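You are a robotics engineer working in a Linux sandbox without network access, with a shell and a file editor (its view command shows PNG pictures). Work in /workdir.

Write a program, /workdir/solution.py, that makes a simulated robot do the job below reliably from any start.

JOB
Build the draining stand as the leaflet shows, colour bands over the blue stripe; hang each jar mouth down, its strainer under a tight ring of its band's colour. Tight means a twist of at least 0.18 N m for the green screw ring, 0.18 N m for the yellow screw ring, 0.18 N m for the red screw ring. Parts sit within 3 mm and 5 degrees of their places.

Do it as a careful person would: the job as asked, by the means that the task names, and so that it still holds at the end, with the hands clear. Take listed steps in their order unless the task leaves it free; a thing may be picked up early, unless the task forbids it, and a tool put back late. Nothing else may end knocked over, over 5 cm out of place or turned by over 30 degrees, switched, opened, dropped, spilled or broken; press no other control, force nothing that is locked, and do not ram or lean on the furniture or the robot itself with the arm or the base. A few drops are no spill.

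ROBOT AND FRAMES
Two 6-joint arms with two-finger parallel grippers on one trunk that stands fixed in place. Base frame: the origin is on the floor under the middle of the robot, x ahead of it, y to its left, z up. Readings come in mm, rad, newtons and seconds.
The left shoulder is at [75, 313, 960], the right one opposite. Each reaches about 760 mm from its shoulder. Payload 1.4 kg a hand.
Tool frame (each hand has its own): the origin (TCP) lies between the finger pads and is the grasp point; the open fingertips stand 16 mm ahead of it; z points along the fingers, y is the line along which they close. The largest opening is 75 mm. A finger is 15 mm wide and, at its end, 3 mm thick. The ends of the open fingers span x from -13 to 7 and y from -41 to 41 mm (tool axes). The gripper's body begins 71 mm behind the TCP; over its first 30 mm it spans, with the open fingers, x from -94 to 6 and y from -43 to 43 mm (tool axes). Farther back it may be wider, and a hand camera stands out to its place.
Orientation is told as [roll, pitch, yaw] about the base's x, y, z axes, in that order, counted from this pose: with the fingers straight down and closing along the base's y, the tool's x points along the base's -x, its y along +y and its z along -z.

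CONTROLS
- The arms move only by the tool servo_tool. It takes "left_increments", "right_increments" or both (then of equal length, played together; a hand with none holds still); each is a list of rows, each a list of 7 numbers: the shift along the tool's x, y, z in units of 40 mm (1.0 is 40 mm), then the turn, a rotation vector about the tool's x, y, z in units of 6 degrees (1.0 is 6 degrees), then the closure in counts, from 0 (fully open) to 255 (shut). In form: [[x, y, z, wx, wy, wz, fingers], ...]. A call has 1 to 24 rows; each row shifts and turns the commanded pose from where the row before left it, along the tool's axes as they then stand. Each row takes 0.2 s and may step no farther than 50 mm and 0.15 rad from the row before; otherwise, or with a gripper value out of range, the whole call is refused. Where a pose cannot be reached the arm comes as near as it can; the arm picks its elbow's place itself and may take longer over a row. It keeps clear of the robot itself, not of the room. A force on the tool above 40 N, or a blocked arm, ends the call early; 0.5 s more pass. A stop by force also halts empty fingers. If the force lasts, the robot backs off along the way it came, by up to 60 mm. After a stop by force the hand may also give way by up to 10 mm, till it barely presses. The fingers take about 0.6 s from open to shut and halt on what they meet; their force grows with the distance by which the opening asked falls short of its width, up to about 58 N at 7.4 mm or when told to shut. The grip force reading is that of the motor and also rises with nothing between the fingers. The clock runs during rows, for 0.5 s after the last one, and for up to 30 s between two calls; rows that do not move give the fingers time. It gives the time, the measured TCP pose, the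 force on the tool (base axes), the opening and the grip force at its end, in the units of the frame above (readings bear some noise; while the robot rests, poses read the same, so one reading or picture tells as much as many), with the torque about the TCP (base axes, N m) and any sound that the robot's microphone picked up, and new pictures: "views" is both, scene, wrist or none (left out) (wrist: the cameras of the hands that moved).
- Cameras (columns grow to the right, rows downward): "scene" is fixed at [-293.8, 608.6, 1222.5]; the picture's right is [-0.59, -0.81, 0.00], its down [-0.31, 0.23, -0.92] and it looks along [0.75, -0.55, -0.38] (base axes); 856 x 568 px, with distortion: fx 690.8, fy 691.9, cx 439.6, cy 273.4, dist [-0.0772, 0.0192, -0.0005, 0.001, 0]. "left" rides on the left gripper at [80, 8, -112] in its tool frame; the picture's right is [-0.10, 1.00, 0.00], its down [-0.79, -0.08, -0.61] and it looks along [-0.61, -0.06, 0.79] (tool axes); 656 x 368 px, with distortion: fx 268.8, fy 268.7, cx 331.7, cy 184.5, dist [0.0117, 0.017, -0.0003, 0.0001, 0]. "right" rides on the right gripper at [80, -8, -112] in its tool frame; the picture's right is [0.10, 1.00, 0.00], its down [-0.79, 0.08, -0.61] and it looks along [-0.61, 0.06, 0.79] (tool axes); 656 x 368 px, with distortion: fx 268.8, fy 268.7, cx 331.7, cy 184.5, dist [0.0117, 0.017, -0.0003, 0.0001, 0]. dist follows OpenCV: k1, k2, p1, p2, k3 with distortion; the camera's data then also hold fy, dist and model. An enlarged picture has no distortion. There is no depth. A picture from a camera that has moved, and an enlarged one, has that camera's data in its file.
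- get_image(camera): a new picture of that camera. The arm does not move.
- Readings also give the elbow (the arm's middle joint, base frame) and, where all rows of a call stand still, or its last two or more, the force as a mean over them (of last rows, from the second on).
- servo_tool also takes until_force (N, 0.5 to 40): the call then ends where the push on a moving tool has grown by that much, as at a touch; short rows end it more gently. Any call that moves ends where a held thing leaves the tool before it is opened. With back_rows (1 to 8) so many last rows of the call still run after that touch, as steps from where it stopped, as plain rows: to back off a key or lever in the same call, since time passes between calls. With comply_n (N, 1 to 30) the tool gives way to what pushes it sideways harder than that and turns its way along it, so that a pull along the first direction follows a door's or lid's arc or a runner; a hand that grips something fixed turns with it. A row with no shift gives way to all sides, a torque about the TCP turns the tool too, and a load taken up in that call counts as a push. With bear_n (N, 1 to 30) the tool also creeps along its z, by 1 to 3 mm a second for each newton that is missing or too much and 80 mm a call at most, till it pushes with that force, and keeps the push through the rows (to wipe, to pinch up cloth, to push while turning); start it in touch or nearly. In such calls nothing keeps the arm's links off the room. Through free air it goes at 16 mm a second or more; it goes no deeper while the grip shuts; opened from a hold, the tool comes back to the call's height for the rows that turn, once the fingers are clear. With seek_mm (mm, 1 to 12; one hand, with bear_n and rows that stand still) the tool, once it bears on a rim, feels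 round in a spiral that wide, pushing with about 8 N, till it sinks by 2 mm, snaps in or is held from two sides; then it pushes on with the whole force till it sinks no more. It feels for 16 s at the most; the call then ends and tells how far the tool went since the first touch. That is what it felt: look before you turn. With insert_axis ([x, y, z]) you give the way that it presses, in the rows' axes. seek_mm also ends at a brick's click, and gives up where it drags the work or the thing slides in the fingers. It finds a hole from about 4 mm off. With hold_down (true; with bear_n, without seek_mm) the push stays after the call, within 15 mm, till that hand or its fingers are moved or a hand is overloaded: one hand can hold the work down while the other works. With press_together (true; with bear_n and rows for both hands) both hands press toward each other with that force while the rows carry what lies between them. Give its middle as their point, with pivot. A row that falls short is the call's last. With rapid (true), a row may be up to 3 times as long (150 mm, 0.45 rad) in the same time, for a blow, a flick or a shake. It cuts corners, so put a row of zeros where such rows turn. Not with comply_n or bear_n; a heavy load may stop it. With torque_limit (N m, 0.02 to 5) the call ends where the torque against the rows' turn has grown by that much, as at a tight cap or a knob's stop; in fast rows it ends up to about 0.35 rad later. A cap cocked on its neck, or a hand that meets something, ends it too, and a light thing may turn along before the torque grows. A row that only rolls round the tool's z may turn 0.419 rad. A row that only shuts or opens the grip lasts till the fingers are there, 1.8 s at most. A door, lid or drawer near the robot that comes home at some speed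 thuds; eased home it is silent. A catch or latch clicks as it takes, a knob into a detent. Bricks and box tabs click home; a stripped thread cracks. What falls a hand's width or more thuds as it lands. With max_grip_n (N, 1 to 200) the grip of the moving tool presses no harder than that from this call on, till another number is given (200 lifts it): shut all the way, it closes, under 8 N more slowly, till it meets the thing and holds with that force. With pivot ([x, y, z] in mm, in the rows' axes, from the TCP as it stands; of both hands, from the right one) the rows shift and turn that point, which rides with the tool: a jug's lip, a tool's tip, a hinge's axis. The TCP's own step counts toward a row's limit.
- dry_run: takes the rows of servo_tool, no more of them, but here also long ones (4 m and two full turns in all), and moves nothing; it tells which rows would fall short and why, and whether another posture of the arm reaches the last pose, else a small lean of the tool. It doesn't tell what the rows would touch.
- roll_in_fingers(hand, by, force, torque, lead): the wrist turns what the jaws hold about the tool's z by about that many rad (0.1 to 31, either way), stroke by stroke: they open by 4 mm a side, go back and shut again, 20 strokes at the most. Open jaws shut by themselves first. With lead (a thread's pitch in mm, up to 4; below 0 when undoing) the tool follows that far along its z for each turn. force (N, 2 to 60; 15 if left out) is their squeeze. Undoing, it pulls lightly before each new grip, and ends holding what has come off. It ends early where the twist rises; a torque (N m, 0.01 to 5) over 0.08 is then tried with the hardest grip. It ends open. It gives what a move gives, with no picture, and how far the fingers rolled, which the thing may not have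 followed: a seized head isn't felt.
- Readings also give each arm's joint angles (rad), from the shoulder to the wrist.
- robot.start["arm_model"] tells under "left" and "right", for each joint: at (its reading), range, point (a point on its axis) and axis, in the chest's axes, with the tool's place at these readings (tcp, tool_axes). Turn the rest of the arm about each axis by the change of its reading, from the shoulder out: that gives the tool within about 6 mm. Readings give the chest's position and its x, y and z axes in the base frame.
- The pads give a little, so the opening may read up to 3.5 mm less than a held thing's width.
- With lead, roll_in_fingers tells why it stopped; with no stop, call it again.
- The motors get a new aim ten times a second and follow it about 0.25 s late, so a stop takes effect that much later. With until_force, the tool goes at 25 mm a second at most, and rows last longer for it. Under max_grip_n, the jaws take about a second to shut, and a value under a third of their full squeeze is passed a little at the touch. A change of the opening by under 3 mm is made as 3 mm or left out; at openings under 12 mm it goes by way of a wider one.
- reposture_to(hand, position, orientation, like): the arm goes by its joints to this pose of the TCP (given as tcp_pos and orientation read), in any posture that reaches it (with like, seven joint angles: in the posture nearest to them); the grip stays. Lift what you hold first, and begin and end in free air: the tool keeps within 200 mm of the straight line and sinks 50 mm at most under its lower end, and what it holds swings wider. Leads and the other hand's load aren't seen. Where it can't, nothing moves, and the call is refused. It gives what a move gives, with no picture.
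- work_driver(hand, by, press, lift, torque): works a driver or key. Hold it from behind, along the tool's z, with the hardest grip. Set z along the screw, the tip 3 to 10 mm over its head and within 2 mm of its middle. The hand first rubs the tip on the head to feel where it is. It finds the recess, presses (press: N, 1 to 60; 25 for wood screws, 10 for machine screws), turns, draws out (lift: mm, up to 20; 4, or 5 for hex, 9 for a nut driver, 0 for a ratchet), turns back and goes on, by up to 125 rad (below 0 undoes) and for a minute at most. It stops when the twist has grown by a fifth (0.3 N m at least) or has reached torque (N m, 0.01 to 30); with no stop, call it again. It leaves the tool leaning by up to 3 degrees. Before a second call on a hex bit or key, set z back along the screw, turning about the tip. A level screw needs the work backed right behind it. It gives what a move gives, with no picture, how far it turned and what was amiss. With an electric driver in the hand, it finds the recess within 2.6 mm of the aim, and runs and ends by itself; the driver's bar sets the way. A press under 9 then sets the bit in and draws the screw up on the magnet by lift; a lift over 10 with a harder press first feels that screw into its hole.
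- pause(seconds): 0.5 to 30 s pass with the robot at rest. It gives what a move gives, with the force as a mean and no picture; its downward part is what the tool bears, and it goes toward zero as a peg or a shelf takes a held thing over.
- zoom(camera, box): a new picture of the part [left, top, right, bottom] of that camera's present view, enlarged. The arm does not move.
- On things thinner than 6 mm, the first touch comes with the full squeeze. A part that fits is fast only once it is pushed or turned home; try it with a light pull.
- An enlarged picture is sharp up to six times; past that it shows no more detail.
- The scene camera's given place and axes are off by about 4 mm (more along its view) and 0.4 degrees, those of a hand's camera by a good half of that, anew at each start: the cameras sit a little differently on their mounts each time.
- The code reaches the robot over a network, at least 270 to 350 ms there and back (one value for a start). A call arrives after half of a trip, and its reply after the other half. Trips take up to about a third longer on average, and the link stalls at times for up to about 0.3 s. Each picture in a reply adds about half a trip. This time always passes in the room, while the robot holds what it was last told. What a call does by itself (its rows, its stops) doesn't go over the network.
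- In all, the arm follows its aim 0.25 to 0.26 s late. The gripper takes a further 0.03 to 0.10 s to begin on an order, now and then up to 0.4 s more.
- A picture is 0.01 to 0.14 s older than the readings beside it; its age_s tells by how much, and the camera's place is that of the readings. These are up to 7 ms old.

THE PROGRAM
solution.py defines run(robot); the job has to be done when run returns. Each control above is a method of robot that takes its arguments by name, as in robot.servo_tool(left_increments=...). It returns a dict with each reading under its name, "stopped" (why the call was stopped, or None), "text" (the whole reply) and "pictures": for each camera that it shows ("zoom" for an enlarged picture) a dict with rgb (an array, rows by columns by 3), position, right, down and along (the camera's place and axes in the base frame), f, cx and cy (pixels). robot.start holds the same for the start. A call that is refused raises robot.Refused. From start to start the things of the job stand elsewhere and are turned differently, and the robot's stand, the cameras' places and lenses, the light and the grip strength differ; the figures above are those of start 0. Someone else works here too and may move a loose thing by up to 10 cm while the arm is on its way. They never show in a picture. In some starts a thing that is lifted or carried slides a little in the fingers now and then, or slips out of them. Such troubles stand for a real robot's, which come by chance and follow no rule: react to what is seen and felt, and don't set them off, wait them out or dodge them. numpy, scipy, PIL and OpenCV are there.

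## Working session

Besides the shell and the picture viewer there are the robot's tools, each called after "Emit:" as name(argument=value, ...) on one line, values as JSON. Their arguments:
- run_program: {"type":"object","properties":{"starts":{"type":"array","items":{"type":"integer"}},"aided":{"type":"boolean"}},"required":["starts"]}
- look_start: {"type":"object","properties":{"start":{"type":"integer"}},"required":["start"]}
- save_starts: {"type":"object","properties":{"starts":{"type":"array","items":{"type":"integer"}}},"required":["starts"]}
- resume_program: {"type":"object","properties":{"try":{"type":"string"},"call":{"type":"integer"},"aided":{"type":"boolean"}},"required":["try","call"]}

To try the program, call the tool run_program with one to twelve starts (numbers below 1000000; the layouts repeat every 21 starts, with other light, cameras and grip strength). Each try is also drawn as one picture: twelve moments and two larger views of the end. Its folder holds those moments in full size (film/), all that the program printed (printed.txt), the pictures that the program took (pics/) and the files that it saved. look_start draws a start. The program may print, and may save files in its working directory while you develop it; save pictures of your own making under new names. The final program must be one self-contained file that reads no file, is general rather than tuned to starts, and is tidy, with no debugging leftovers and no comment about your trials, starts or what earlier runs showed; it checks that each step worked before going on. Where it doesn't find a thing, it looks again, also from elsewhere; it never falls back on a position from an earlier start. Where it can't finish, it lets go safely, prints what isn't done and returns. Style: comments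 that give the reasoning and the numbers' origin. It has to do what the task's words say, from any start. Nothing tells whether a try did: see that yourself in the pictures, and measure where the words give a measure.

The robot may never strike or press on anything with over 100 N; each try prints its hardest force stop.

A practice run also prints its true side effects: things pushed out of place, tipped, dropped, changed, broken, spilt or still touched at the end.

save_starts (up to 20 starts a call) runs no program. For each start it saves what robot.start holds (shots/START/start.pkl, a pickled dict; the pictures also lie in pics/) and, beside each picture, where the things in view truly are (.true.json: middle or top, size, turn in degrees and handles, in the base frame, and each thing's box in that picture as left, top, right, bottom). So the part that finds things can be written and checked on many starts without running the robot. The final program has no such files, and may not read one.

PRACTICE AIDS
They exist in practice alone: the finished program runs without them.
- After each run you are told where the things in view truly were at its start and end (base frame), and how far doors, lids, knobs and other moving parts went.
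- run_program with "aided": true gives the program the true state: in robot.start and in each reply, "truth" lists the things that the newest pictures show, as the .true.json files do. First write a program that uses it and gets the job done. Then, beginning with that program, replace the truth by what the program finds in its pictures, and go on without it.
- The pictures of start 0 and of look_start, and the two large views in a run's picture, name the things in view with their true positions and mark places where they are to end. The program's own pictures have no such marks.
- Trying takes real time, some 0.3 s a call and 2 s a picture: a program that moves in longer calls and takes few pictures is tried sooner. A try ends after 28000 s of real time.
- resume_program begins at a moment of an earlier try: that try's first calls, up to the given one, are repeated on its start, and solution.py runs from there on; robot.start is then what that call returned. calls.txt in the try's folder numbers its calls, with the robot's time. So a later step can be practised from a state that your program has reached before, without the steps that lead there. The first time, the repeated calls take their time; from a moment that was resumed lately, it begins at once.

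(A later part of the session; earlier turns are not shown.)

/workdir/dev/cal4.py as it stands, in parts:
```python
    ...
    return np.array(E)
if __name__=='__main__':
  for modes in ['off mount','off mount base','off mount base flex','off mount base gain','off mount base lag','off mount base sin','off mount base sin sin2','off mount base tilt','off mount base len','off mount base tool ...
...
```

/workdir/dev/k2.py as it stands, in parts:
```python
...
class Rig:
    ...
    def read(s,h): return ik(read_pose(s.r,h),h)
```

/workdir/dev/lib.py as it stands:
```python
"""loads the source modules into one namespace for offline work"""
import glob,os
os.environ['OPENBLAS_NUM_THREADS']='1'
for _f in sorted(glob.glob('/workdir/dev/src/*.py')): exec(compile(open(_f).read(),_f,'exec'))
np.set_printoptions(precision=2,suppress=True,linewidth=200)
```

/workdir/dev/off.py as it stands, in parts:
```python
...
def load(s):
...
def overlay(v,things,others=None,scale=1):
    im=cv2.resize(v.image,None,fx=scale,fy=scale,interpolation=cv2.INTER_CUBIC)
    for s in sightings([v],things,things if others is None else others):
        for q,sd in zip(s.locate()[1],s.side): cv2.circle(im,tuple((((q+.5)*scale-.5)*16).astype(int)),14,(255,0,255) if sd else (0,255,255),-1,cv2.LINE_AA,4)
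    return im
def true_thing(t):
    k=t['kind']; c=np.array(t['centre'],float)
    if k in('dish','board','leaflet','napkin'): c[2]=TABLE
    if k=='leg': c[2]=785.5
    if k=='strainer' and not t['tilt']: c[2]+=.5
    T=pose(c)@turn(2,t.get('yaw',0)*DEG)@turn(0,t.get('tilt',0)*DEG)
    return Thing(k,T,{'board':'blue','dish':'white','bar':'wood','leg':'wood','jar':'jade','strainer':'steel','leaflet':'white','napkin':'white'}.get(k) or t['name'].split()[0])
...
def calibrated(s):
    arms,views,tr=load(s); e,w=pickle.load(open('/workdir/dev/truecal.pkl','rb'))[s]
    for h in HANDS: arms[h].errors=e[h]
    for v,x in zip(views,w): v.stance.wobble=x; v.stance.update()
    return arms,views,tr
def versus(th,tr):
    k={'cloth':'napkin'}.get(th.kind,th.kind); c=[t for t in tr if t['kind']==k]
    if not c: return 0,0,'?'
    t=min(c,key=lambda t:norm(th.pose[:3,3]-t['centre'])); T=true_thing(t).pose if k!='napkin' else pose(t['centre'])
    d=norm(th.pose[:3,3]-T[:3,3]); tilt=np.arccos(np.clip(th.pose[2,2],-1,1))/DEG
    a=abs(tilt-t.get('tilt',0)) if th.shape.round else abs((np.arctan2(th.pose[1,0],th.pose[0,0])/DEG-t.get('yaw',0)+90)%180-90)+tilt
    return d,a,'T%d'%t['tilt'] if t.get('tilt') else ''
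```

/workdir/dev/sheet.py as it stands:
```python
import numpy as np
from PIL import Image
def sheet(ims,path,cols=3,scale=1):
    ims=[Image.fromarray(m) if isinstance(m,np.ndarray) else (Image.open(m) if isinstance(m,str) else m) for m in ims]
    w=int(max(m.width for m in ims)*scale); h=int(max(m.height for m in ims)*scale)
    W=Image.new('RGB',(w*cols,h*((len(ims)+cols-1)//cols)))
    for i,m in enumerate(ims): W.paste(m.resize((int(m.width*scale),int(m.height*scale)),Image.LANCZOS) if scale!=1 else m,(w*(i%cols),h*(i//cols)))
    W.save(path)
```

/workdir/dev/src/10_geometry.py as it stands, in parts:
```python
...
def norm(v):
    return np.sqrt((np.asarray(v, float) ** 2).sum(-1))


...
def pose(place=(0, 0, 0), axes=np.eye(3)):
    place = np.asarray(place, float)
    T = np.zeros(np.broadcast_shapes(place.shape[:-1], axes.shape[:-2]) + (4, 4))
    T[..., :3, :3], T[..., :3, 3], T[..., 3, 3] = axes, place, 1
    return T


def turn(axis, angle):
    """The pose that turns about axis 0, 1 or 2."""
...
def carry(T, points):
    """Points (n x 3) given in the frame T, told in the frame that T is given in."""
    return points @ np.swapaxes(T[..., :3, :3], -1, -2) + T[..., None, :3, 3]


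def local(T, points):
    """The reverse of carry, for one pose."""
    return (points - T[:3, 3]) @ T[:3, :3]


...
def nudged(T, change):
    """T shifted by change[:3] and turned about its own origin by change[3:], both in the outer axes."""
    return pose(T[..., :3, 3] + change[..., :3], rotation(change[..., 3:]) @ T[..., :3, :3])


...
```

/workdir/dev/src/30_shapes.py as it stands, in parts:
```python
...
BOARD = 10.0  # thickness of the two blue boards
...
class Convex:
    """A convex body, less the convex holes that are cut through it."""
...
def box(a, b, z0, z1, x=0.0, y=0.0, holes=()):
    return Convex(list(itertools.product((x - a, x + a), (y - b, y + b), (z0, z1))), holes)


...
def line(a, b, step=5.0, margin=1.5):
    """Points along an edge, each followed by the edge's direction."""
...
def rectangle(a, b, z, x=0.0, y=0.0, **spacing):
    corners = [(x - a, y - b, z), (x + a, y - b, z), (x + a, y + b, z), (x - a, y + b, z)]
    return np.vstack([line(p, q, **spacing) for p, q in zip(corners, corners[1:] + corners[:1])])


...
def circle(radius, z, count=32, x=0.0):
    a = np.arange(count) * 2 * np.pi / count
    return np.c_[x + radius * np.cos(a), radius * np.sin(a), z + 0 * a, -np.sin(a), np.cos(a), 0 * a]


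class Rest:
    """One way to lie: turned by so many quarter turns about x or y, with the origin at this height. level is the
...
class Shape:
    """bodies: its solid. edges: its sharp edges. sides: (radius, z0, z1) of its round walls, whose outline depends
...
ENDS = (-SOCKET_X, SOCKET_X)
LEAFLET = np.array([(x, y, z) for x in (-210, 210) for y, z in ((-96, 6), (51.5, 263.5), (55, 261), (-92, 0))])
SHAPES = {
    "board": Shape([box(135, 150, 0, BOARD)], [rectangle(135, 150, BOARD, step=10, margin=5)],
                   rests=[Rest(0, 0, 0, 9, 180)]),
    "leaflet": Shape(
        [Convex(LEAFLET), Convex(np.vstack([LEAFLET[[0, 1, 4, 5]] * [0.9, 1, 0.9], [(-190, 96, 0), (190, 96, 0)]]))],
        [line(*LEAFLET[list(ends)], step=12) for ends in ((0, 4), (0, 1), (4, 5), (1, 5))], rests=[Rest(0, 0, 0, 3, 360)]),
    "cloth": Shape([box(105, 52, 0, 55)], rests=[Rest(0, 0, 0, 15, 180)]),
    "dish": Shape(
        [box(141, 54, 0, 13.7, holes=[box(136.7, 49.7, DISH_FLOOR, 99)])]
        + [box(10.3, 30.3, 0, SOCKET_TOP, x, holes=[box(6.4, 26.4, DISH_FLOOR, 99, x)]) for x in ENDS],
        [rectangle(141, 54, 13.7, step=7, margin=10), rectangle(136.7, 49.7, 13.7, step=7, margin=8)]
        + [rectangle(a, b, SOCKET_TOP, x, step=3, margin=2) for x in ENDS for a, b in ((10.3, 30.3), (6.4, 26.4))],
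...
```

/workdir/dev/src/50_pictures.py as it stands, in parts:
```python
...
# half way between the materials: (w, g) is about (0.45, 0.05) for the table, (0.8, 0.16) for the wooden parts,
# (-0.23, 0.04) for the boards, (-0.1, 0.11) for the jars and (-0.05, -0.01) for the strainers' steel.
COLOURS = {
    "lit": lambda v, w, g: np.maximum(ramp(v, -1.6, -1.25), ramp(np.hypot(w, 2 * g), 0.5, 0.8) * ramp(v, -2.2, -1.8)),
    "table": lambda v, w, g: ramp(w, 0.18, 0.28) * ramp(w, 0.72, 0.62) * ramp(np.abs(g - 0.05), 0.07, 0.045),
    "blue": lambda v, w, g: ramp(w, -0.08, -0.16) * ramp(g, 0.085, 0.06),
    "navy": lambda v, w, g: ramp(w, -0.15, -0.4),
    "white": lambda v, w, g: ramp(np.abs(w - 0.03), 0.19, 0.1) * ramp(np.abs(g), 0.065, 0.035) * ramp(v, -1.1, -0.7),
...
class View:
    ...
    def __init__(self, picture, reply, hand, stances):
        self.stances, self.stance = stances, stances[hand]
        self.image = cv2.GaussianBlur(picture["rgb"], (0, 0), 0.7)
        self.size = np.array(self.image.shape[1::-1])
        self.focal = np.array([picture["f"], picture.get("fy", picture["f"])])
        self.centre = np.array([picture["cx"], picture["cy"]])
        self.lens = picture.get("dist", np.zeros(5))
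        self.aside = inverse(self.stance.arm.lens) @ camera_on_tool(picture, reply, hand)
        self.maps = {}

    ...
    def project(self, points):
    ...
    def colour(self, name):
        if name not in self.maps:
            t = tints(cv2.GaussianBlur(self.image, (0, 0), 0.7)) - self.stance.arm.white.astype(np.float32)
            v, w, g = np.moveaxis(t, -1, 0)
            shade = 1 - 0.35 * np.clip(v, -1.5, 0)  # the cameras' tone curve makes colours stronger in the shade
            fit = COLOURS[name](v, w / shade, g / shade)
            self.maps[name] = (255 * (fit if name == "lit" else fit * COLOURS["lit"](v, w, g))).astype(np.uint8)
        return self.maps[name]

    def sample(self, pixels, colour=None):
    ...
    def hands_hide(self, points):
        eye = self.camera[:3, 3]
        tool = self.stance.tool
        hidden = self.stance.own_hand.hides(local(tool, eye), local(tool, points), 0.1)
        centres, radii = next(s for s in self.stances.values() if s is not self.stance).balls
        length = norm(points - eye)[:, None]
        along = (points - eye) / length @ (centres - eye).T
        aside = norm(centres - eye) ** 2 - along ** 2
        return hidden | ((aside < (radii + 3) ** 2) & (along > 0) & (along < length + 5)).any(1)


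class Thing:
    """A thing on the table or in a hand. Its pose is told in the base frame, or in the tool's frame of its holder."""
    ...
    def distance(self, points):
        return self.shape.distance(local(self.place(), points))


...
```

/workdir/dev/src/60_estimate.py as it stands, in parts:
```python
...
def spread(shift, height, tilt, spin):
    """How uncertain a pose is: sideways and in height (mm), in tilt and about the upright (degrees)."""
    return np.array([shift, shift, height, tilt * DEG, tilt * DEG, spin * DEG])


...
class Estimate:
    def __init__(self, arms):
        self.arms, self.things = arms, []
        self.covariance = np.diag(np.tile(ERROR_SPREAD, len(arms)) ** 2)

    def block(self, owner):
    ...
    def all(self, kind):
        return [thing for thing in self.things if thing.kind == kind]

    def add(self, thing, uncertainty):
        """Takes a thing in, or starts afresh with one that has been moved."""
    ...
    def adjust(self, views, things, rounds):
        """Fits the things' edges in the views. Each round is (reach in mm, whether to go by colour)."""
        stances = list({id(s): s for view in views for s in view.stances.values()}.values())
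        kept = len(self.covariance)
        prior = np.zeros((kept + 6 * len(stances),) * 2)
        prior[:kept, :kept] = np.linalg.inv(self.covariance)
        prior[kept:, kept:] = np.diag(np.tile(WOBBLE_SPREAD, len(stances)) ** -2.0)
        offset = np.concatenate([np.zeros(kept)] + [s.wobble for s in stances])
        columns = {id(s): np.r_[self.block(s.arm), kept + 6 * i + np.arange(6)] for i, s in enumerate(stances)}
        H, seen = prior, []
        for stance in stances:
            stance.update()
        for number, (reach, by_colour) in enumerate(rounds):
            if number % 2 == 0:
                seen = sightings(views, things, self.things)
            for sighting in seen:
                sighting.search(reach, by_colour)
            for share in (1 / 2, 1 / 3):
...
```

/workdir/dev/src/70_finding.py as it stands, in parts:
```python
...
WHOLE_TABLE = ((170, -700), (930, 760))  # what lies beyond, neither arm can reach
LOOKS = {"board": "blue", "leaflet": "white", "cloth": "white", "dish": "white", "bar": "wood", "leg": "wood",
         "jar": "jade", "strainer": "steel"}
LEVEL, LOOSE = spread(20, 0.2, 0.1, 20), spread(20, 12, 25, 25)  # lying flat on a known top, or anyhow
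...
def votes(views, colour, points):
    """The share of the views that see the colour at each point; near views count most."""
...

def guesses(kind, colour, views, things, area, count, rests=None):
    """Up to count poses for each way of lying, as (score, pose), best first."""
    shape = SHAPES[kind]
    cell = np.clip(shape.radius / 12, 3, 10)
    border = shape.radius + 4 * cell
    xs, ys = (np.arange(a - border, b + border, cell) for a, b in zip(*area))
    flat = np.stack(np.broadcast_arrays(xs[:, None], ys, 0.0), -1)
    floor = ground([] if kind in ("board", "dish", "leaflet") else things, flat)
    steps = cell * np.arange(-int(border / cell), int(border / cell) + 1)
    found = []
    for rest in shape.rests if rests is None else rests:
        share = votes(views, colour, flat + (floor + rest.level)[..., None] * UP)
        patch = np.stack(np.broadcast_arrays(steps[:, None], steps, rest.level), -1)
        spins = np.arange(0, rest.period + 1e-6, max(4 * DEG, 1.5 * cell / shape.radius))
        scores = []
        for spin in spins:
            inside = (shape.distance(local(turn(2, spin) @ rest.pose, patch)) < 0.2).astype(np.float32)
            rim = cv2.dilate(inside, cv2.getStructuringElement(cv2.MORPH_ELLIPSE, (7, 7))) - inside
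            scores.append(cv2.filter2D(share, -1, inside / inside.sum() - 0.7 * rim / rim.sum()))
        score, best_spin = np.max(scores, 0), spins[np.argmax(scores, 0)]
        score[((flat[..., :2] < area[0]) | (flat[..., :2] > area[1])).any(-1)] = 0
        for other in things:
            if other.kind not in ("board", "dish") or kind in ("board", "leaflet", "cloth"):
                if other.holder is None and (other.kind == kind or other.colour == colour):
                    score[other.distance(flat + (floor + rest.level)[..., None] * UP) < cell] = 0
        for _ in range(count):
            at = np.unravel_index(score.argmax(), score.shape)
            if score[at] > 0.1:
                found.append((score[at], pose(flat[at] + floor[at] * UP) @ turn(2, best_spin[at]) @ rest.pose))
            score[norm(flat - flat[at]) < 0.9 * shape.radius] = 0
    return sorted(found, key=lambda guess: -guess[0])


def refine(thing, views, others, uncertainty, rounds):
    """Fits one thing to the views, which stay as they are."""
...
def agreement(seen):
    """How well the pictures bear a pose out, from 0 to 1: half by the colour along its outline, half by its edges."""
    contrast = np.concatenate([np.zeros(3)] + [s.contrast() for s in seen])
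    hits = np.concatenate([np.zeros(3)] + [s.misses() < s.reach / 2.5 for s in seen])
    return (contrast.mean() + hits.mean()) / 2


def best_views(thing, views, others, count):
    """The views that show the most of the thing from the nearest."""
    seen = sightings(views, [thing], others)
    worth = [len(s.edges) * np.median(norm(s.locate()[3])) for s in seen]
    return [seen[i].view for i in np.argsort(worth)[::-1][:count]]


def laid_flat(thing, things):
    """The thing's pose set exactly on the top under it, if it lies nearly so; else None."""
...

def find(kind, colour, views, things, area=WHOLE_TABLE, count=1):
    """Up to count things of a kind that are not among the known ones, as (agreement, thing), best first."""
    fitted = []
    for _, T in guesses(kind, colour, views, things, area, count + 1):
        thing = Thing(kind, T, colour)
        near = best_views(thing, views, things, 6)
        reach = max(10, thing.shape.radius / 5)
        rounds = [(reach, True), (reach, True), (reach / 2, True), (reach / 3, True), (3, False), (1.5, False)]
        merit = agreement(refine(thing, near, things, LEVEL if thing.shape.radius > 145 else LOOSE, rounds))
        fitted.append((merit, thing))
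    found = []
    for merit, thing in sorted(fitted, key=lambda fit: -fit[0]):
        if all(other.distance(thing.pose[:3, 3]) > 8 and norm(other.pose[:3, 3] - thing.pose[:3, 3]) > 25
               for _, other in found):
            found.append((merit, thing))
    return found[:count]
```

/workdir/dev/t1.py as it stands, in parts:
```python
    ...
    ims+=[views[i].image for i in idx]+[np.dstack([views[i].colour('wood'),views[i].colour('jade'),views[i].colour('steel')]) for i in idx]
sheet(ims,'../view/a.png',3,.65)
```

View /workdir/view/a.png

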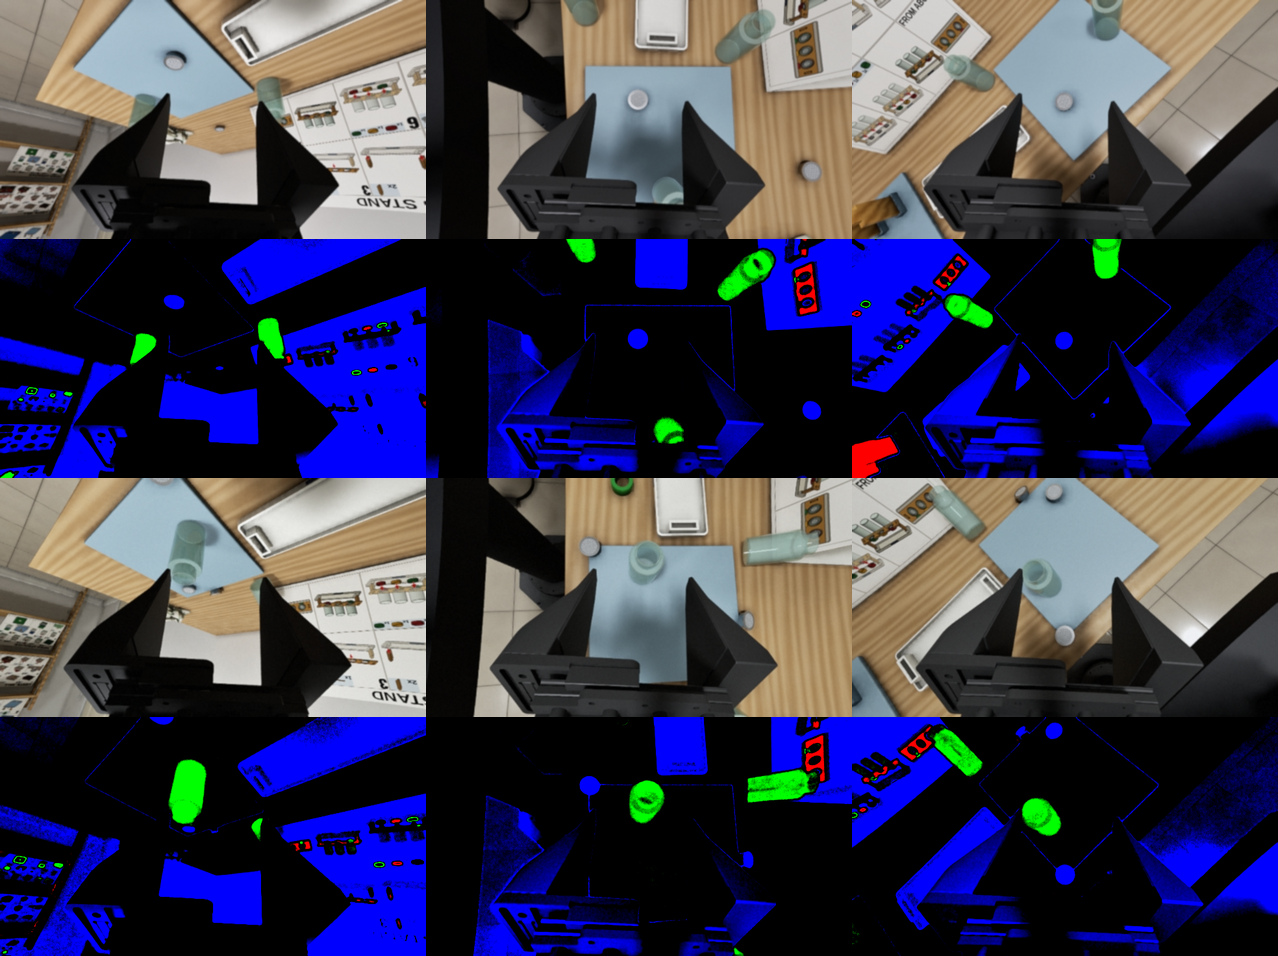

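```bash
cd /workdir/dev && python - <<'EOF'
p='src/50_pictures.py'; s=open(p).read()
s=s.replace('''            self.maps[name] = (255 * (fit if name == "lit" else fit * COLOURS["lit"](v, w, g))).astype(np.uint8)
        return self.maps[name]
''','''            self.maps[name] = (fit * (self.past_hands() if name == "lit" else self.colour("lit"))).astype(np.uint8)
        return self.maps[name]

    def past_hands(self):
        """A mask that is 255 where neither hand nor arm covers the picture."""
        mask = np.full(self.image.shape[:2], 255, np.uint8)
        for body in self.stance.own_hand.bodies:
            corners = self.project(carry(self.stance.tool, body.corners))
            cv2.fillConvexPoly(mask, cv2.convexHull(corners.astype(np.int32)), 0)
        centres, radii = self.other.balls
        depths = local(self.camera, centres)[:, 2]
        for pixel, depth, radius in zip(self.project(centres), depths, radii):
            if depth > 60 and np.abs(pixel).max() < 1e4:
                cv2.circle(mask, pixel.astype(int).tolist(), int(self.focal[0] * (radius + 2) / depth), 0, -1)
        return mask
''')
s=s.replace("self.stances, self.stance = stances, stances[hand]\n","self.stances, self.stance = stances, stances[hand]\n        self.other = stances[HANDS[1 - HANDS.index(hand)]]\n")
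s=s.replace("centres, radii = next(s for s in self.stances.values() if s is not self.stance).balls","centres, radii = self.other.balls")
open(p,'w').write(s)
p='src/70_finding.py'; s=open(p).read()
s=s.replace('''def guesses(''','''def table_top(views):
    """The table's outline: the least rectangle round all that shows its colour."""
    xs, ys = np.arange(100, 1150, 8.0), np.arange(-900, 1000, 8.0)
    points = np.stack(np.broadcast_arrays(xs[:, None], ys, TABLE), -1)
    bare = np.maximum(votes(views, "table", points), votes(views, "blue", points + BOARD * UP)) > 0.6
    _, labels, stats, _ = cv2.connectedComponentsWithStats(cv2.morphologyEx(bare.astype(np.uint8), cv2.MORPH_OPEN,
                                                                            np.ones((4, 4))))
    bare &= (labels > 0) & (stats[labels, cv2.CC_STAT_AREA] > 300)
    corners = cv2.boxPoints(cv2.minAreaRect(points[bare][:, :2].astype(np.float32)))
    return Convex([(x, y, z) for x, y in corners for z in (-1e4, 1e4)])


def guesses(''')
s=s.replace("def guesses(kind, colour, views, things, area, count, rests=None):","def guesses(kind, colour, views, table, things, area, count):")
s=s.replace('''    for rest in shape.rests if rests is None else rests:
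        share = votes(views, colour, flat + (floor + rest.level)[..., None] * UP)
''','''    for rest in shape.rests:
        level = flat + (floor + rest.level)[..., None] * UP
        share = votes(views, colour, level) * (table.distance(level) < 15)
''')
s=s.replace('''            if other.kind not in ("board", "dish") or kind in ("board", "leaflet", "cloth"):
                if other.holder is None and (other.kind == kind or other.colour == colour):
                    score[other.distance(flat + (floor + rest.level)[..., None] * UP) < cell] = 0
''','''            if other.holder is None:
                score[other.distance(level) < 2] = 0
''')
a=s.index('def find(')
s=s[:a]+'''def find(kind, colour, views, table, things, area=WHOLE_TABLE, count=1):
    """Up to count things of a kind that are not among the known ones, as (agreement, thing), best first."""
    shape, fitted = SHAPES[kind], []
    reach = max(10, shape.radius / 5)
    rounds = [(reach, True), (reach, True), (reach / 2, True), (reach / 3, True), (3, False), (1.5, False)]
    options = guesses(kind, colour, views, table, things, area, count + 1)
    for score, T in options:
        if score < 0.4 * options[min(count, len(options)) - 1][0]:
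            break
        thing = Thing(kind, T, colour)
        near = best_views(thing, views, things, 6)
        merit = agreement(refine(thing, near, things, LEVEL, rounds))
        # The usual way of lying wins a close call, and lying flat wins over leaning on something.
        usual = abs(T[2, 2] - 1) < 1e-6
        fitted.append((merit + 0.05 * usual, thing))
        if kind in ("jar", "ring", "strainer") and merit > 0.15:
            thing = Thing(kind, thing.pose, colour)
            merit = agreement(refine(thing, near, things, LOOSE, rounds[:2] + rounds))
            fitted.append((merit + 0.05 * usual - 0.06, thing))
    found = []
    for merit, thing in sorted(fitted, key=lambda fit: -fit[0]):
        if all(other.distance(thing.pose[:3, 3]) > 8 and norm(other.pose[:3, 3] - thing.pose[:3, 3]) > 25
               for _, other in found):
            found.append((merit, thing))
    return found[:count]

'''
open(p,'w').write(s)
EOF
cat > t_find.py <<'EOF'
from off import *
for s in map(int,sys.argv[1:]):
    arms,views,tr=calibrated(s); things=[]; t0=time.time(); o=''; table=table_top(views)
    for k,c,n in [('dish',0,1),('board',0,2),('bar',0,1),('board',0,2),('leaflet',0,1),('ring','green',1),('ring','yellow',1),('ring','red',1),('leg',0,2),('jar',0,3),('cloth',0,1),('strainer',0,3)]:
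        if k=='board': things=[t for t in things if t.kind!='board']
        if k=='cloth':
            g=guesses(k,'white',views,table,things,WHOLE_TABLE,1); F=[(m,Thing(k,T,'white')) for m,T in g]
        else: F=find(k,c or LOOKS[k],views,table,things,count=n+1)
        things+=[t for m,t in F[:n]]
        if k!='board' and not c: o+=' '+(c or k)[:4]+' '+','.join('%.2f'%m+('' if i>=n or (lambda v:v[0]<3 and v[1]<4)(versus(t,tr)) else '[%.0f %.0f%s]'%versus(t,tr)) for i,(m,t) in enumerate(F))
    print(s,'%.0fs'%(time.time()-t0),o.replace('0.','.'))
    if s==0: sheet([overlay(views[i],things) for i in(7,11,13,17)],'../view/a.png',2)
EOF
(python t_find.py 0 1 2 3 4 5 & python t_find.py 6 7 8 9 10 11 ; wait) 2>&1 | tail -30
```

```text
6 20s  dish .75,.28 bar .65,.43 leaf .27[72 11],.19 leg .45,.45[2 10],.32 jar .62,.54,.35[7 0T90],.15 clot .80[567 86] stra .74,.60,.58[237 0],.40
7 19s  dish .89,.35 bar .82,.41 leaf .26[73 20],.19 leg .65,.57,.29 jar .69,.50,.34[8 0T90],.15 clot .81[620 86] stra .82,.73,.65[449 0],.47
8 21s  dish .79,.36 bar .85,.51 leaf .33,.28 leg .76,.68,.31 jar .52[9 1],.50,.35[5 0],.20 clot .79[640 86] stra .92,.89,.86,.39
9 21s  dish .91,.28 bar .74,.32 leaf .25[67 16],.21 leg .60,.60,.37 jar .55,.53,.31[7 0T90],.11 clot .77[631 87] stra .81,.75,.69[419 2],.67
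10 20s  dish .77,.25 bar .79,.50 leaf .23[277 66],.15 leg .58,.52,.34 jar .51,.42,.35[6 3],.27 clot .79[635 86] stra .87,.74[3 0],.73,.50
11 21s  dish .65[4 1],.25 bar .76,.40 leaf .21[173 83],.19 leg .61,.57,.26 jar .57[4 1],.38,.37,.26 clot .77[572 80] stra .76,.71[5 2],.37[236 0],.35
0 21s  dish .88,.34 bar .84,.42 leaf .26,.14 leg .69,.67,.32 jar .54,.37[3 0],.29[6 0T90],.23 clot .71[640 87] stra .91,.80,.68[5 0],.45
1 21s  dish .75,.25 bar .78,.49 leaf .27[53 13],.23 leg .64,.63,.33 jar .56,.47[7 2],.46[8 1],.21 clot .78[641 86] stra .77,.72,.61[3 4],.35
2 21s  dish .83,.31 bar .84,.38 leaf .22[62 15],.14 leg .58,.46[4 8],.29 jar .58,.55,.40[6 7],.21 clot .79[639 87] stra .72,.68,.66[554 26T26],.52
3 21s  dish .75,.34 bar .76,.39 leaf .29[86 9],.20 leg .60,.57,.30 jar .63,.48,.30[20 27T65],.21 clot .78[631 87] stra .84,.82,.33[942 0],.27
4 20s  dish .83,.30 bar .80,.33 leaf .31[59 17],.15 leg .58,.52[3 5],.27 jar .70,.62,.61,.19 clot .81[648 80] stra .79,.76[391 5],.73,.73
5 20s  dish .72,.30 bar .91,.49 leaf .29[48 13],.20 leg .66,.61,.32 jar .67,.38[8 0T90],.33[3 0T90] clot .80[649 80] stra .74,.72[4 0],.71,.55
```

View /workdir/view/a.png

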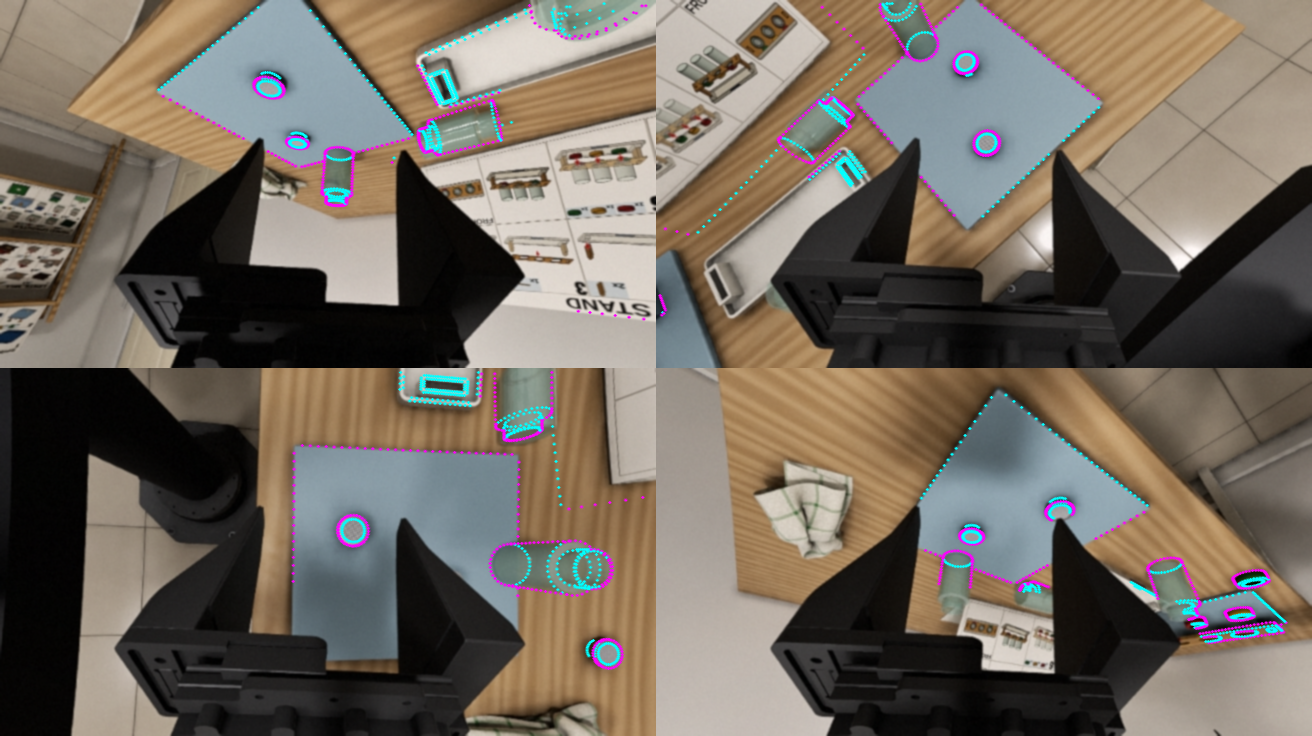

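```bash
cd /workdir/dev && python - <<'EOF'
p='src/30_shapes.py'; s=open(p).read()
s=s.replace("((-96, 6), (51.5, 263.5), (55, 261), (-92, 0))","((-96, 6), (51.5, 263.5), (-40, 0), (-96, 0))")
a=s.index('    "board": Shape('); b=s.index('    "cloth": Shape')
s=s[:a]+'''    "board": Shape(
        [box(135, 150, BOARD - 1.5, BOARD), box(135, 150, 0, BOARD)], [rectangle(135, 150, BOARD, step=10, margin=5)],
        rests=[Rest(0, 0, 0, 9.5, 180)], coloured=1),
    "leaflet": Shape(  # an A3 card that leans back by 30 degrees on a prop
        [Convex(LEAFLET), Convex([(x, y, z) for x in (-208, 208) for y, z in ((-80, 0), (96, 0), (56, 255))])],
        [line(*LEAFLET[list(ends)], step=12) for ends in ((0, 4), (0, 1), (4, 5), (1, 5))],
        rests=[Rest(0, 0, 0, 5, 360)], coloured=1),
'''+s[b:]
s=s.replace("[rectangle(141, 54, 13.7, step=7, margin=10), rectangle(136.7, 49.7, 13.7, step=7, margin=8)]","[rectangle(a, b, z, step=7, margin=10) for a, b, z in ((141, 54, 13.7), (136.7, 49.7, 13.7), (141, 54, 0))]")
open(p,'w').write(s)
p='src/70_finding.py'; s=open(p).read()
s=s.replace("votes(views, colour, level) * (table.distance(level) < 15)","votes(views, colour, level)")
s=s.replace("inside = (shape.distance(local(turn(2, spin) @ rest.pose, patch)) < 0.2).astype(np.float32)","section = local(turn(2, spin) @ rest.pose, patch)\n            inside = np.any([body.distance(section) < 0.2 for body in shape.coloured], 0).astype(np.float32)")
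s=s.replace("(flat[..., :2] > area[1])).any(-1)] = 0","(flat[..., :2] > area[1])).any(-1) | (table.distance(flat) > 0)] = 0")
open(p,'w').write(s)
EOF
cat > t1.py <<'EOF'
from off import *
ims=[]
for s in(0,7):
    arms,views,tr=calibrated(s); table=table_top(views); print(table.corners[::2,:2])
    things=[true_thing(t) for t in tr if t['kind'] in('board','dish')]
    t=[t for t in tr if t['kind']=='jar' and t['tilt']][0]; c=np.array(t['centre'])
    print(t['centre'],[(round(float(m),2),T[:3,3],T[:3,2]) for m,T in guesses('jar','jade',views,table,things,(c[:2]-50,c[:2]+50),2)])
    th=find('jar','jade',views,table,things,(c[:2]-50,c[:2]+50))[0][1]; print(th.pose[:3,3],th.pose[:3,2])
    for v in best_views(th,views,things,4):
        u=v.project(th.pose[:3,3]); im=overlay(v,[th],things,3); ims.append(cv2.getRectSubPix(im,(320,320),tuple(u*3)))
sheet(ims,'../view/a.png',4)
EOF
python t1.py
```

```text
[[ 316. -596.]
 [1148. -596.]
 [1148.  772.]
 [ 316.  772.]]
[644.0, -43.0, 762.0] [(0.61, array([642.48, -44.52, 763.  ]), array([-0.16, -0.99,  0.  ])), (0.5, array([632.79, -20.27, 786.  ]), array([0., 0., 1.])), (0.47, array([637.64, -73.61, 786.  ]), array([0., 0., 1.])), (0.42, array([618.24, -39.67, 786.  ]), array([ 0., -0., -1.])), (0.27, array([671.57, -88.15, 763.  ]), array([ 0.84, -0.54,  0.  ])), (0.15, array([642.48, -88.15, 786.  ]), array([ 0., -0., -1.]))]
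[648.36 -43.37 763.02] [-0.15 -0.99 -0.  ]
[[ 259.58  775.75]
 [ 268.06 -597.33]
 [1100.37 -592.2 ]
 [1091.9   780.89]]
[647.0, -204.0, 762.0] [(0.63, array([ 630.94, -205.52,  763.  ]), array([-1.  , -0.04,  0.  ])), (0.51, array([ 611.55, -200.67,  786.  ]), array([0., 0., 1.])), (0.49, array([ 664.88, -205.52,  786.  ]), array([0., 0., 1.])), (0.43, array([ 684.27, -210.36,  763.  ]), array([ 0.98, -0.19,  0.  ])), (0.33, array([ 650.33, -205.52,  786.  ]), array([ 0., -0., -1.])), (0.3, array([ 597.  , -200.67,  786.  ]), array([ 0., -0., -1.]))]
[ 639.55 -201.53  763.01] [-1.   -0.07 -0.  ]
```

View /workdir/view/a.png

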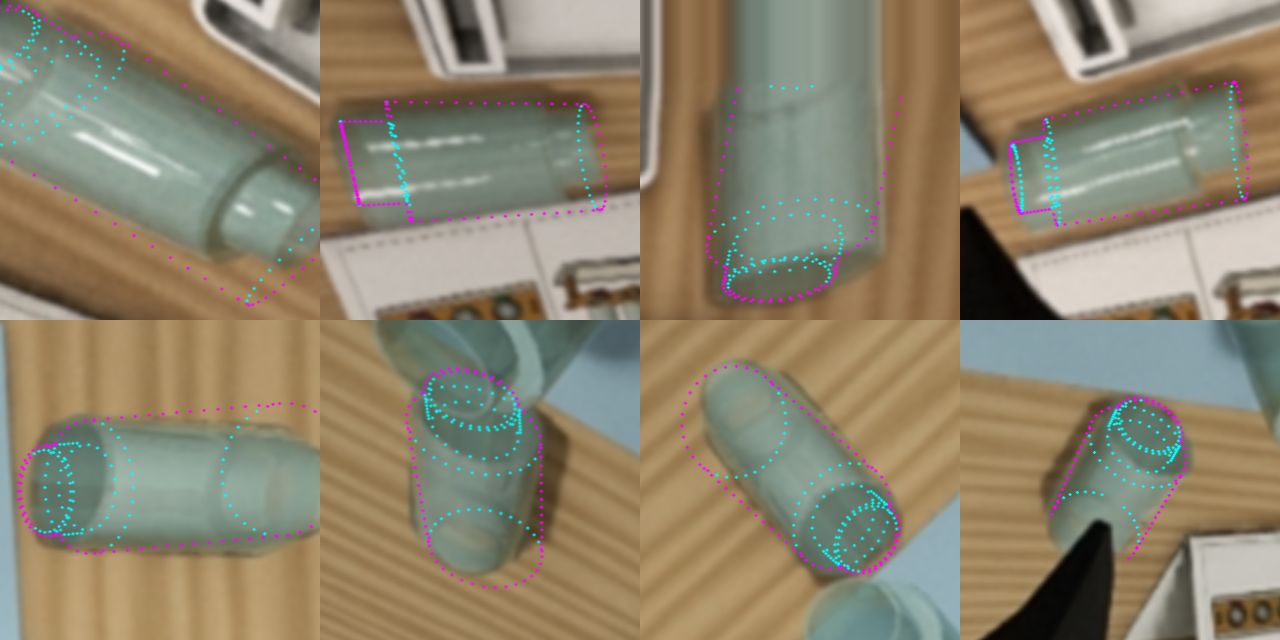

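```bash
cd /workdir/dev && python - <<'EOF'
p='src/60_estimate.py'; s=open(p).read()
s=s.replace('''        self.covariance = np.diag(np.tile(ERROR_SPREAD, len(arms)) ** 2)
''','''        self.covariance = np.diag(np.tile(ERROR_SPREAD, 2) ** 2)
        self.head_start = np.concatenate([arms[hand].errors - USUAL_ERRORS for hand in HANDS])
''')
s=s.replace('''        offset = np.concatenate([np.zeros(kept)] + [s.wobble for s in stances])
''','''        offset = np.concatenate([np.zeros(kept)] + [s.wobble for s in stances])
        offset[:len(self.head_start)], self.head_start = self.head_start, ()
''')
open(p,'w').write(s)
p='src/70_finding.py'; s=open(p).read()
a=s.index('def find(')
s=s[:a]+'''def fit_guess(kind, colour, T, views, things):
    """The ways to fit a guess to the views, as (agreement, thing)."""
    shape = SHAPES[kind]
    reach = max(10, shape.radius / 5)
    rounds = [(reach, True), (reach, True), (reach / 2, True), (reach / 3, True), (3, False), (1.5, False)]
    usual = abs(T[2, 2] - 1) < 1e-6
    near = best_views(Thing(kind, T, colour), views, things, 6)
    # A cross-section hardly tells a lying part's two ends apart, nor a board's length from its width.
    spins = (0, 90) if kind == "board" else (0, 180) if abs(T[2, 2]) < 0.5 else (0,)
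    fits = []
    for spin in spins:
        thing = Thing(kind, nudged(T, np.r_[0, 0, 0, 0, 0, spin * DEG]), colour)
        merit = agreement(refine(thing, near, things, LEVEL, rounds))
        # The usual way of lying wins a close call, and lying flat wins over leaning on something.
        fits.append((merit + 0.05 * usual, thing))
        if shape.round and merit > 0.12:
            thing = Thing(kind, thing.pose, colour)
            merit = agreement(refine(thing, near, things, LOOSE, rounds[:2] + rounds))
            fits.append((merit + 0.05 * usual - 0.06, thing))
    return fits


def find(kind, colour, views, table, things, area=WHOLE_TABLE, count=1):
    """Up to count things of a kind that are not among the known ones, as (agreement, thing), best first."""
    options = guesses(kind, colour, views, table, things, area, count + 1)
    fits = [fit for score, T in options if score > 0.4 * options[:count][-1][0]
            for fit in fit_guess(kind, colour, T, views, things)]
    found = []
    for merit, thing in sorted(fits, key=lambda fit: -fit[0]):
        if all(other.distance(thing.pose[:3, 3]) > 8 and norm(other.pose[:3, 3] - thing.pose[:3, 3]) > 25
               for _, other in found):
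            found.append((merit, thing))
    return found[:count]


def uncertainty_of(thing, things):
    """Sets a thing exactly on the top under it if it lies nearly so, and tells how sure its pose then is."""
    flat = laid_flat(thing, things)
    if flat is None:
        return spread(5, 3, 6, 6)
    thing.pose = flat
    return spread(5, 0.15, 0.05, 5)


PARTS = [("dish", None, 1), ("bar", None, 1), ("board", None, 2), ("leaflet", None, 1),
         *[("ring", colour, 1) for colour in HOLE_X], ("leg", None, 2), ("jar", None, 3), ("strainer", None, 3)]
FOUND = 0.38  # the agreement that a true find passes and a chance one doesn't


def first_estimate(arms, views):
    """Calibrates both arms and finds all the parts, from views that are still some degrees off."""
    table, rough = table_top(views), Estimate(arms)
    for kind, colour, _ in PARTS:
        if kind in ("dish", "bar", "board", "ring"):
            colour = colour or LOOKS[kind]
            options = guesses(kind, colour, views, table, [], WHOLE_TABLE, 1, SHAPES[kind].rests[:1])
            if options:
                rough.add(Thing(kind, options[0][1], colour), spread(25, 6 if kind in ("bar", "ring") else 0.1, 0.1, 10))
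    rough.adjust(views, rough.things, [(reach, True) for reach in (60, 45, 34, 25, 18, 13, 10, 7, 5, 4)])
    for _ in range(2):
        table, estimate = table_top(views), Estimate(arms)
        add_missing(estimate, views, table, PARTS[:3] + PARTS[4:7])
        estimate.adjust(views, estimate.things, [(10, True), (7, True), (5, True), (4, False), (2.5, False), (1.5, False)])
    add_missing(estimate, views, table, PARTS)
    return estimate, table


def add_missing(estimate, views, table, parts):
    for kind, colour, count in parts:
        colour = colour or LOOKS[kind]
        missing = count - sum(thing.colour == colour for thing in estimate.all(kind))
        if kind == "strainer" and not estimate.all("cloth"):  # a napkin's white checks would pass for steel
            for score, T in guesses("cloth", "white", views, table, estimate.things, WHOLE_TABLE, 1):
                estimate.add(Thing("cloth", T, "white"), spread(1, 1, 1, 1))
        for merit, thing in find(kind, colour, views, table, estimate.things, count=missing) if missing else ():
            thing.merit = merit
            if merit > FOUND:
                estimate.add(thing, uncertainty_of(thing, estimate.things))

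'''
s=s.replace("def guesses(kind, colour, views, table, things, area, count):","def guesses(kind, colour, views, table, things, area, count, rests=None):").replace("    for rest in shape.rests:\n        level","    for rest in rests or shape.rests:\n        level")
open(p,'w').write(s)
EOF
cat > t_first.py <<'EOF'
from off import *
import lib
lib.FOUND=.2
def report(s,est,tr,t0):
    # compare in the frame that fits the truth best
    A=[];B=[]
    for th in est.things:
        if th.kind in('dish','bar','board','ring'):
            t=min((t for t in tr if t['kind']==th.kind),key=lambda t:norm(th.pose[:3,3]-t['centre'])); A.append(th.pose[:2,3]); B.append(t['centre'][:2])
    A,B=np.array(A)@[1,1j],np.array(B)@[1,1j]; r=((B-B.mean())*np.conj(A-A.mean())).sum(); r/=abs(r); d=B.mean()-r*A.mean(); G=pose([d.real,d.imag,0])@turn(2,np.angle(r))
    o='';last=0
    for th in est.things:
        v=versus(Thing(th.kind,G@th.pose),tr); o+=(' '+th.kind[:4]+' ' if th.kind!=last else ',')+'%.0f'%(100*getattr(th,'merit',0))+('' if v[0]<2.5 and v[1]<3 else '[%.0f %.0f%s]'%v); last=th.kind
    print(s,'%.0fs'%(time.time()-t0),'g %.0f %.1f'%(abs(B.mean()-A.mean()),np.angle(r)/DEG),o,flush=True)
if __name__=='__main__':
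  for s in map(int,sys.argv[1:]):
    arms,views,tr=load(s); t0=time.time(); est,table=first_estimate(arms,views); report(s,est,tr,t0)
EOF
(python t_first.py 0 1 2 3 4 5 & python t_first.py 6 7 8 9 10 11 ; wait) 2>&1 | sort -n
```

```text
0 35s g 6 0.1  dish 70 bar 71[10 0] boar 96,45[3 0] ring 83,88[5 1],89[6 1] leaf 60 leg 56[4 0],53[7 1] jar 58[3 0],40[4 0T90],35[3 0] clot 0[634 87] stra 82,80,71[6 0]
1 34s g 5 0.1  dish 76 bar 78[10 0] boar 82,49 ring 87[4 0],82[6 0],93[6 1] leaf 58 leg 55[130 107],51 jar 55,49,47[8 3] clot 0[643 87] stra 83,71[3 3],71
2 35s g 6 -0.5  dish 81 bar 76[11 0] boar 85,53[3 0] ring 73,69[4 16],86[4 1] leaf 23[494 12] leg 48[3 3],48[123 104] jar 59,58 clot 0[633 88] stra 81[4 2],72[3 0],38[211 26T26]
3 35s g 5 -0.4  dish 63 bar 66[11 0] boar 96,44 ring 86,84[5 1],84[5 1] leaf 51 leg 51[5 1],43 jar 62,45[4 0],31[21 25T65] clot 0[557 87] stra 85,80,59[533 20T25]
4 35s g 1 -0.1  dish 81 bar 71[10 0] boar 86,48[4 0] ring 79[4 1T20],78[5 3],78[5 2] leg 50,42[163 103] jar 71,62,47[7 7] clot 0[647 80] stra 80,76,68[3 1]
5 36s g 2 0.1  dish 85 bar 82[10 1] boar 81,43 ring 90,89[4 0],94[6 1] leaf 62 leg 58,55[122 91] jar 61,37[9 0T90],35[5 0T90] clot 0[639 80] stra 75[3 0],70[5 7],68
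6 38s g 6 0.1  dish 70 bar 55[13 1] boar 88,65[3 0] ring 86,71[3 6],81[3 3] leg 47[5 4],43[3 5] jar 65,56,36[4 0T90] clot 0[566 86] stra 74[5 0],67,42[239 159]
7 37s g 3 -0.3  dish 73 bar 73[10 1] boar 89,53 ring 92,92[5 0],93[6 1] leaf 28[121 0] leg 52[119 176],49[3 0] jar 68,57[5 0],40[7 7T90] clot 0[551 87] stra 81[4 2],71,33[192 0]
8 35s g 1 0.1  dish 75 bar 47[13 1] boar 85,79 ring 92,92,99 leaf 69 leg 72,66 jar 53[9 1],51,39[4 0] clot 0[642 86] stra 92,87,86
9 36s g 3 0.0  dish 76 bar 60[11 0] boar 91,57 ring 83,61[3 10],78 leaf 21[123 9] leg 49[235 119],47[7 8] jar 59,51,28[9 0T90] clot 0[633 87] stra 75,75,46[149 0]
10 36s g 6 -0.6  dish 65 bar 70[10 0] boar 94,56 ring 67[7 3],90[5 0],86[5 1] leaf 70 leg 47,46[125 100] jar 46,45,36[8 4] clot 0[574 86] stra 89,79,68[4 6]
11 34s g 4 -0.2  dish 65 bar 81[10 0] boar 86[3 0],41[3 0] ring 93[5 1],94[7 0],90[7 1] leaf 22[123 0] leg 49[123 93],46[7 2] jar 55[5 1],49,20[56 90] clot 0[574 81] stra 81,79,41[393 0]
```

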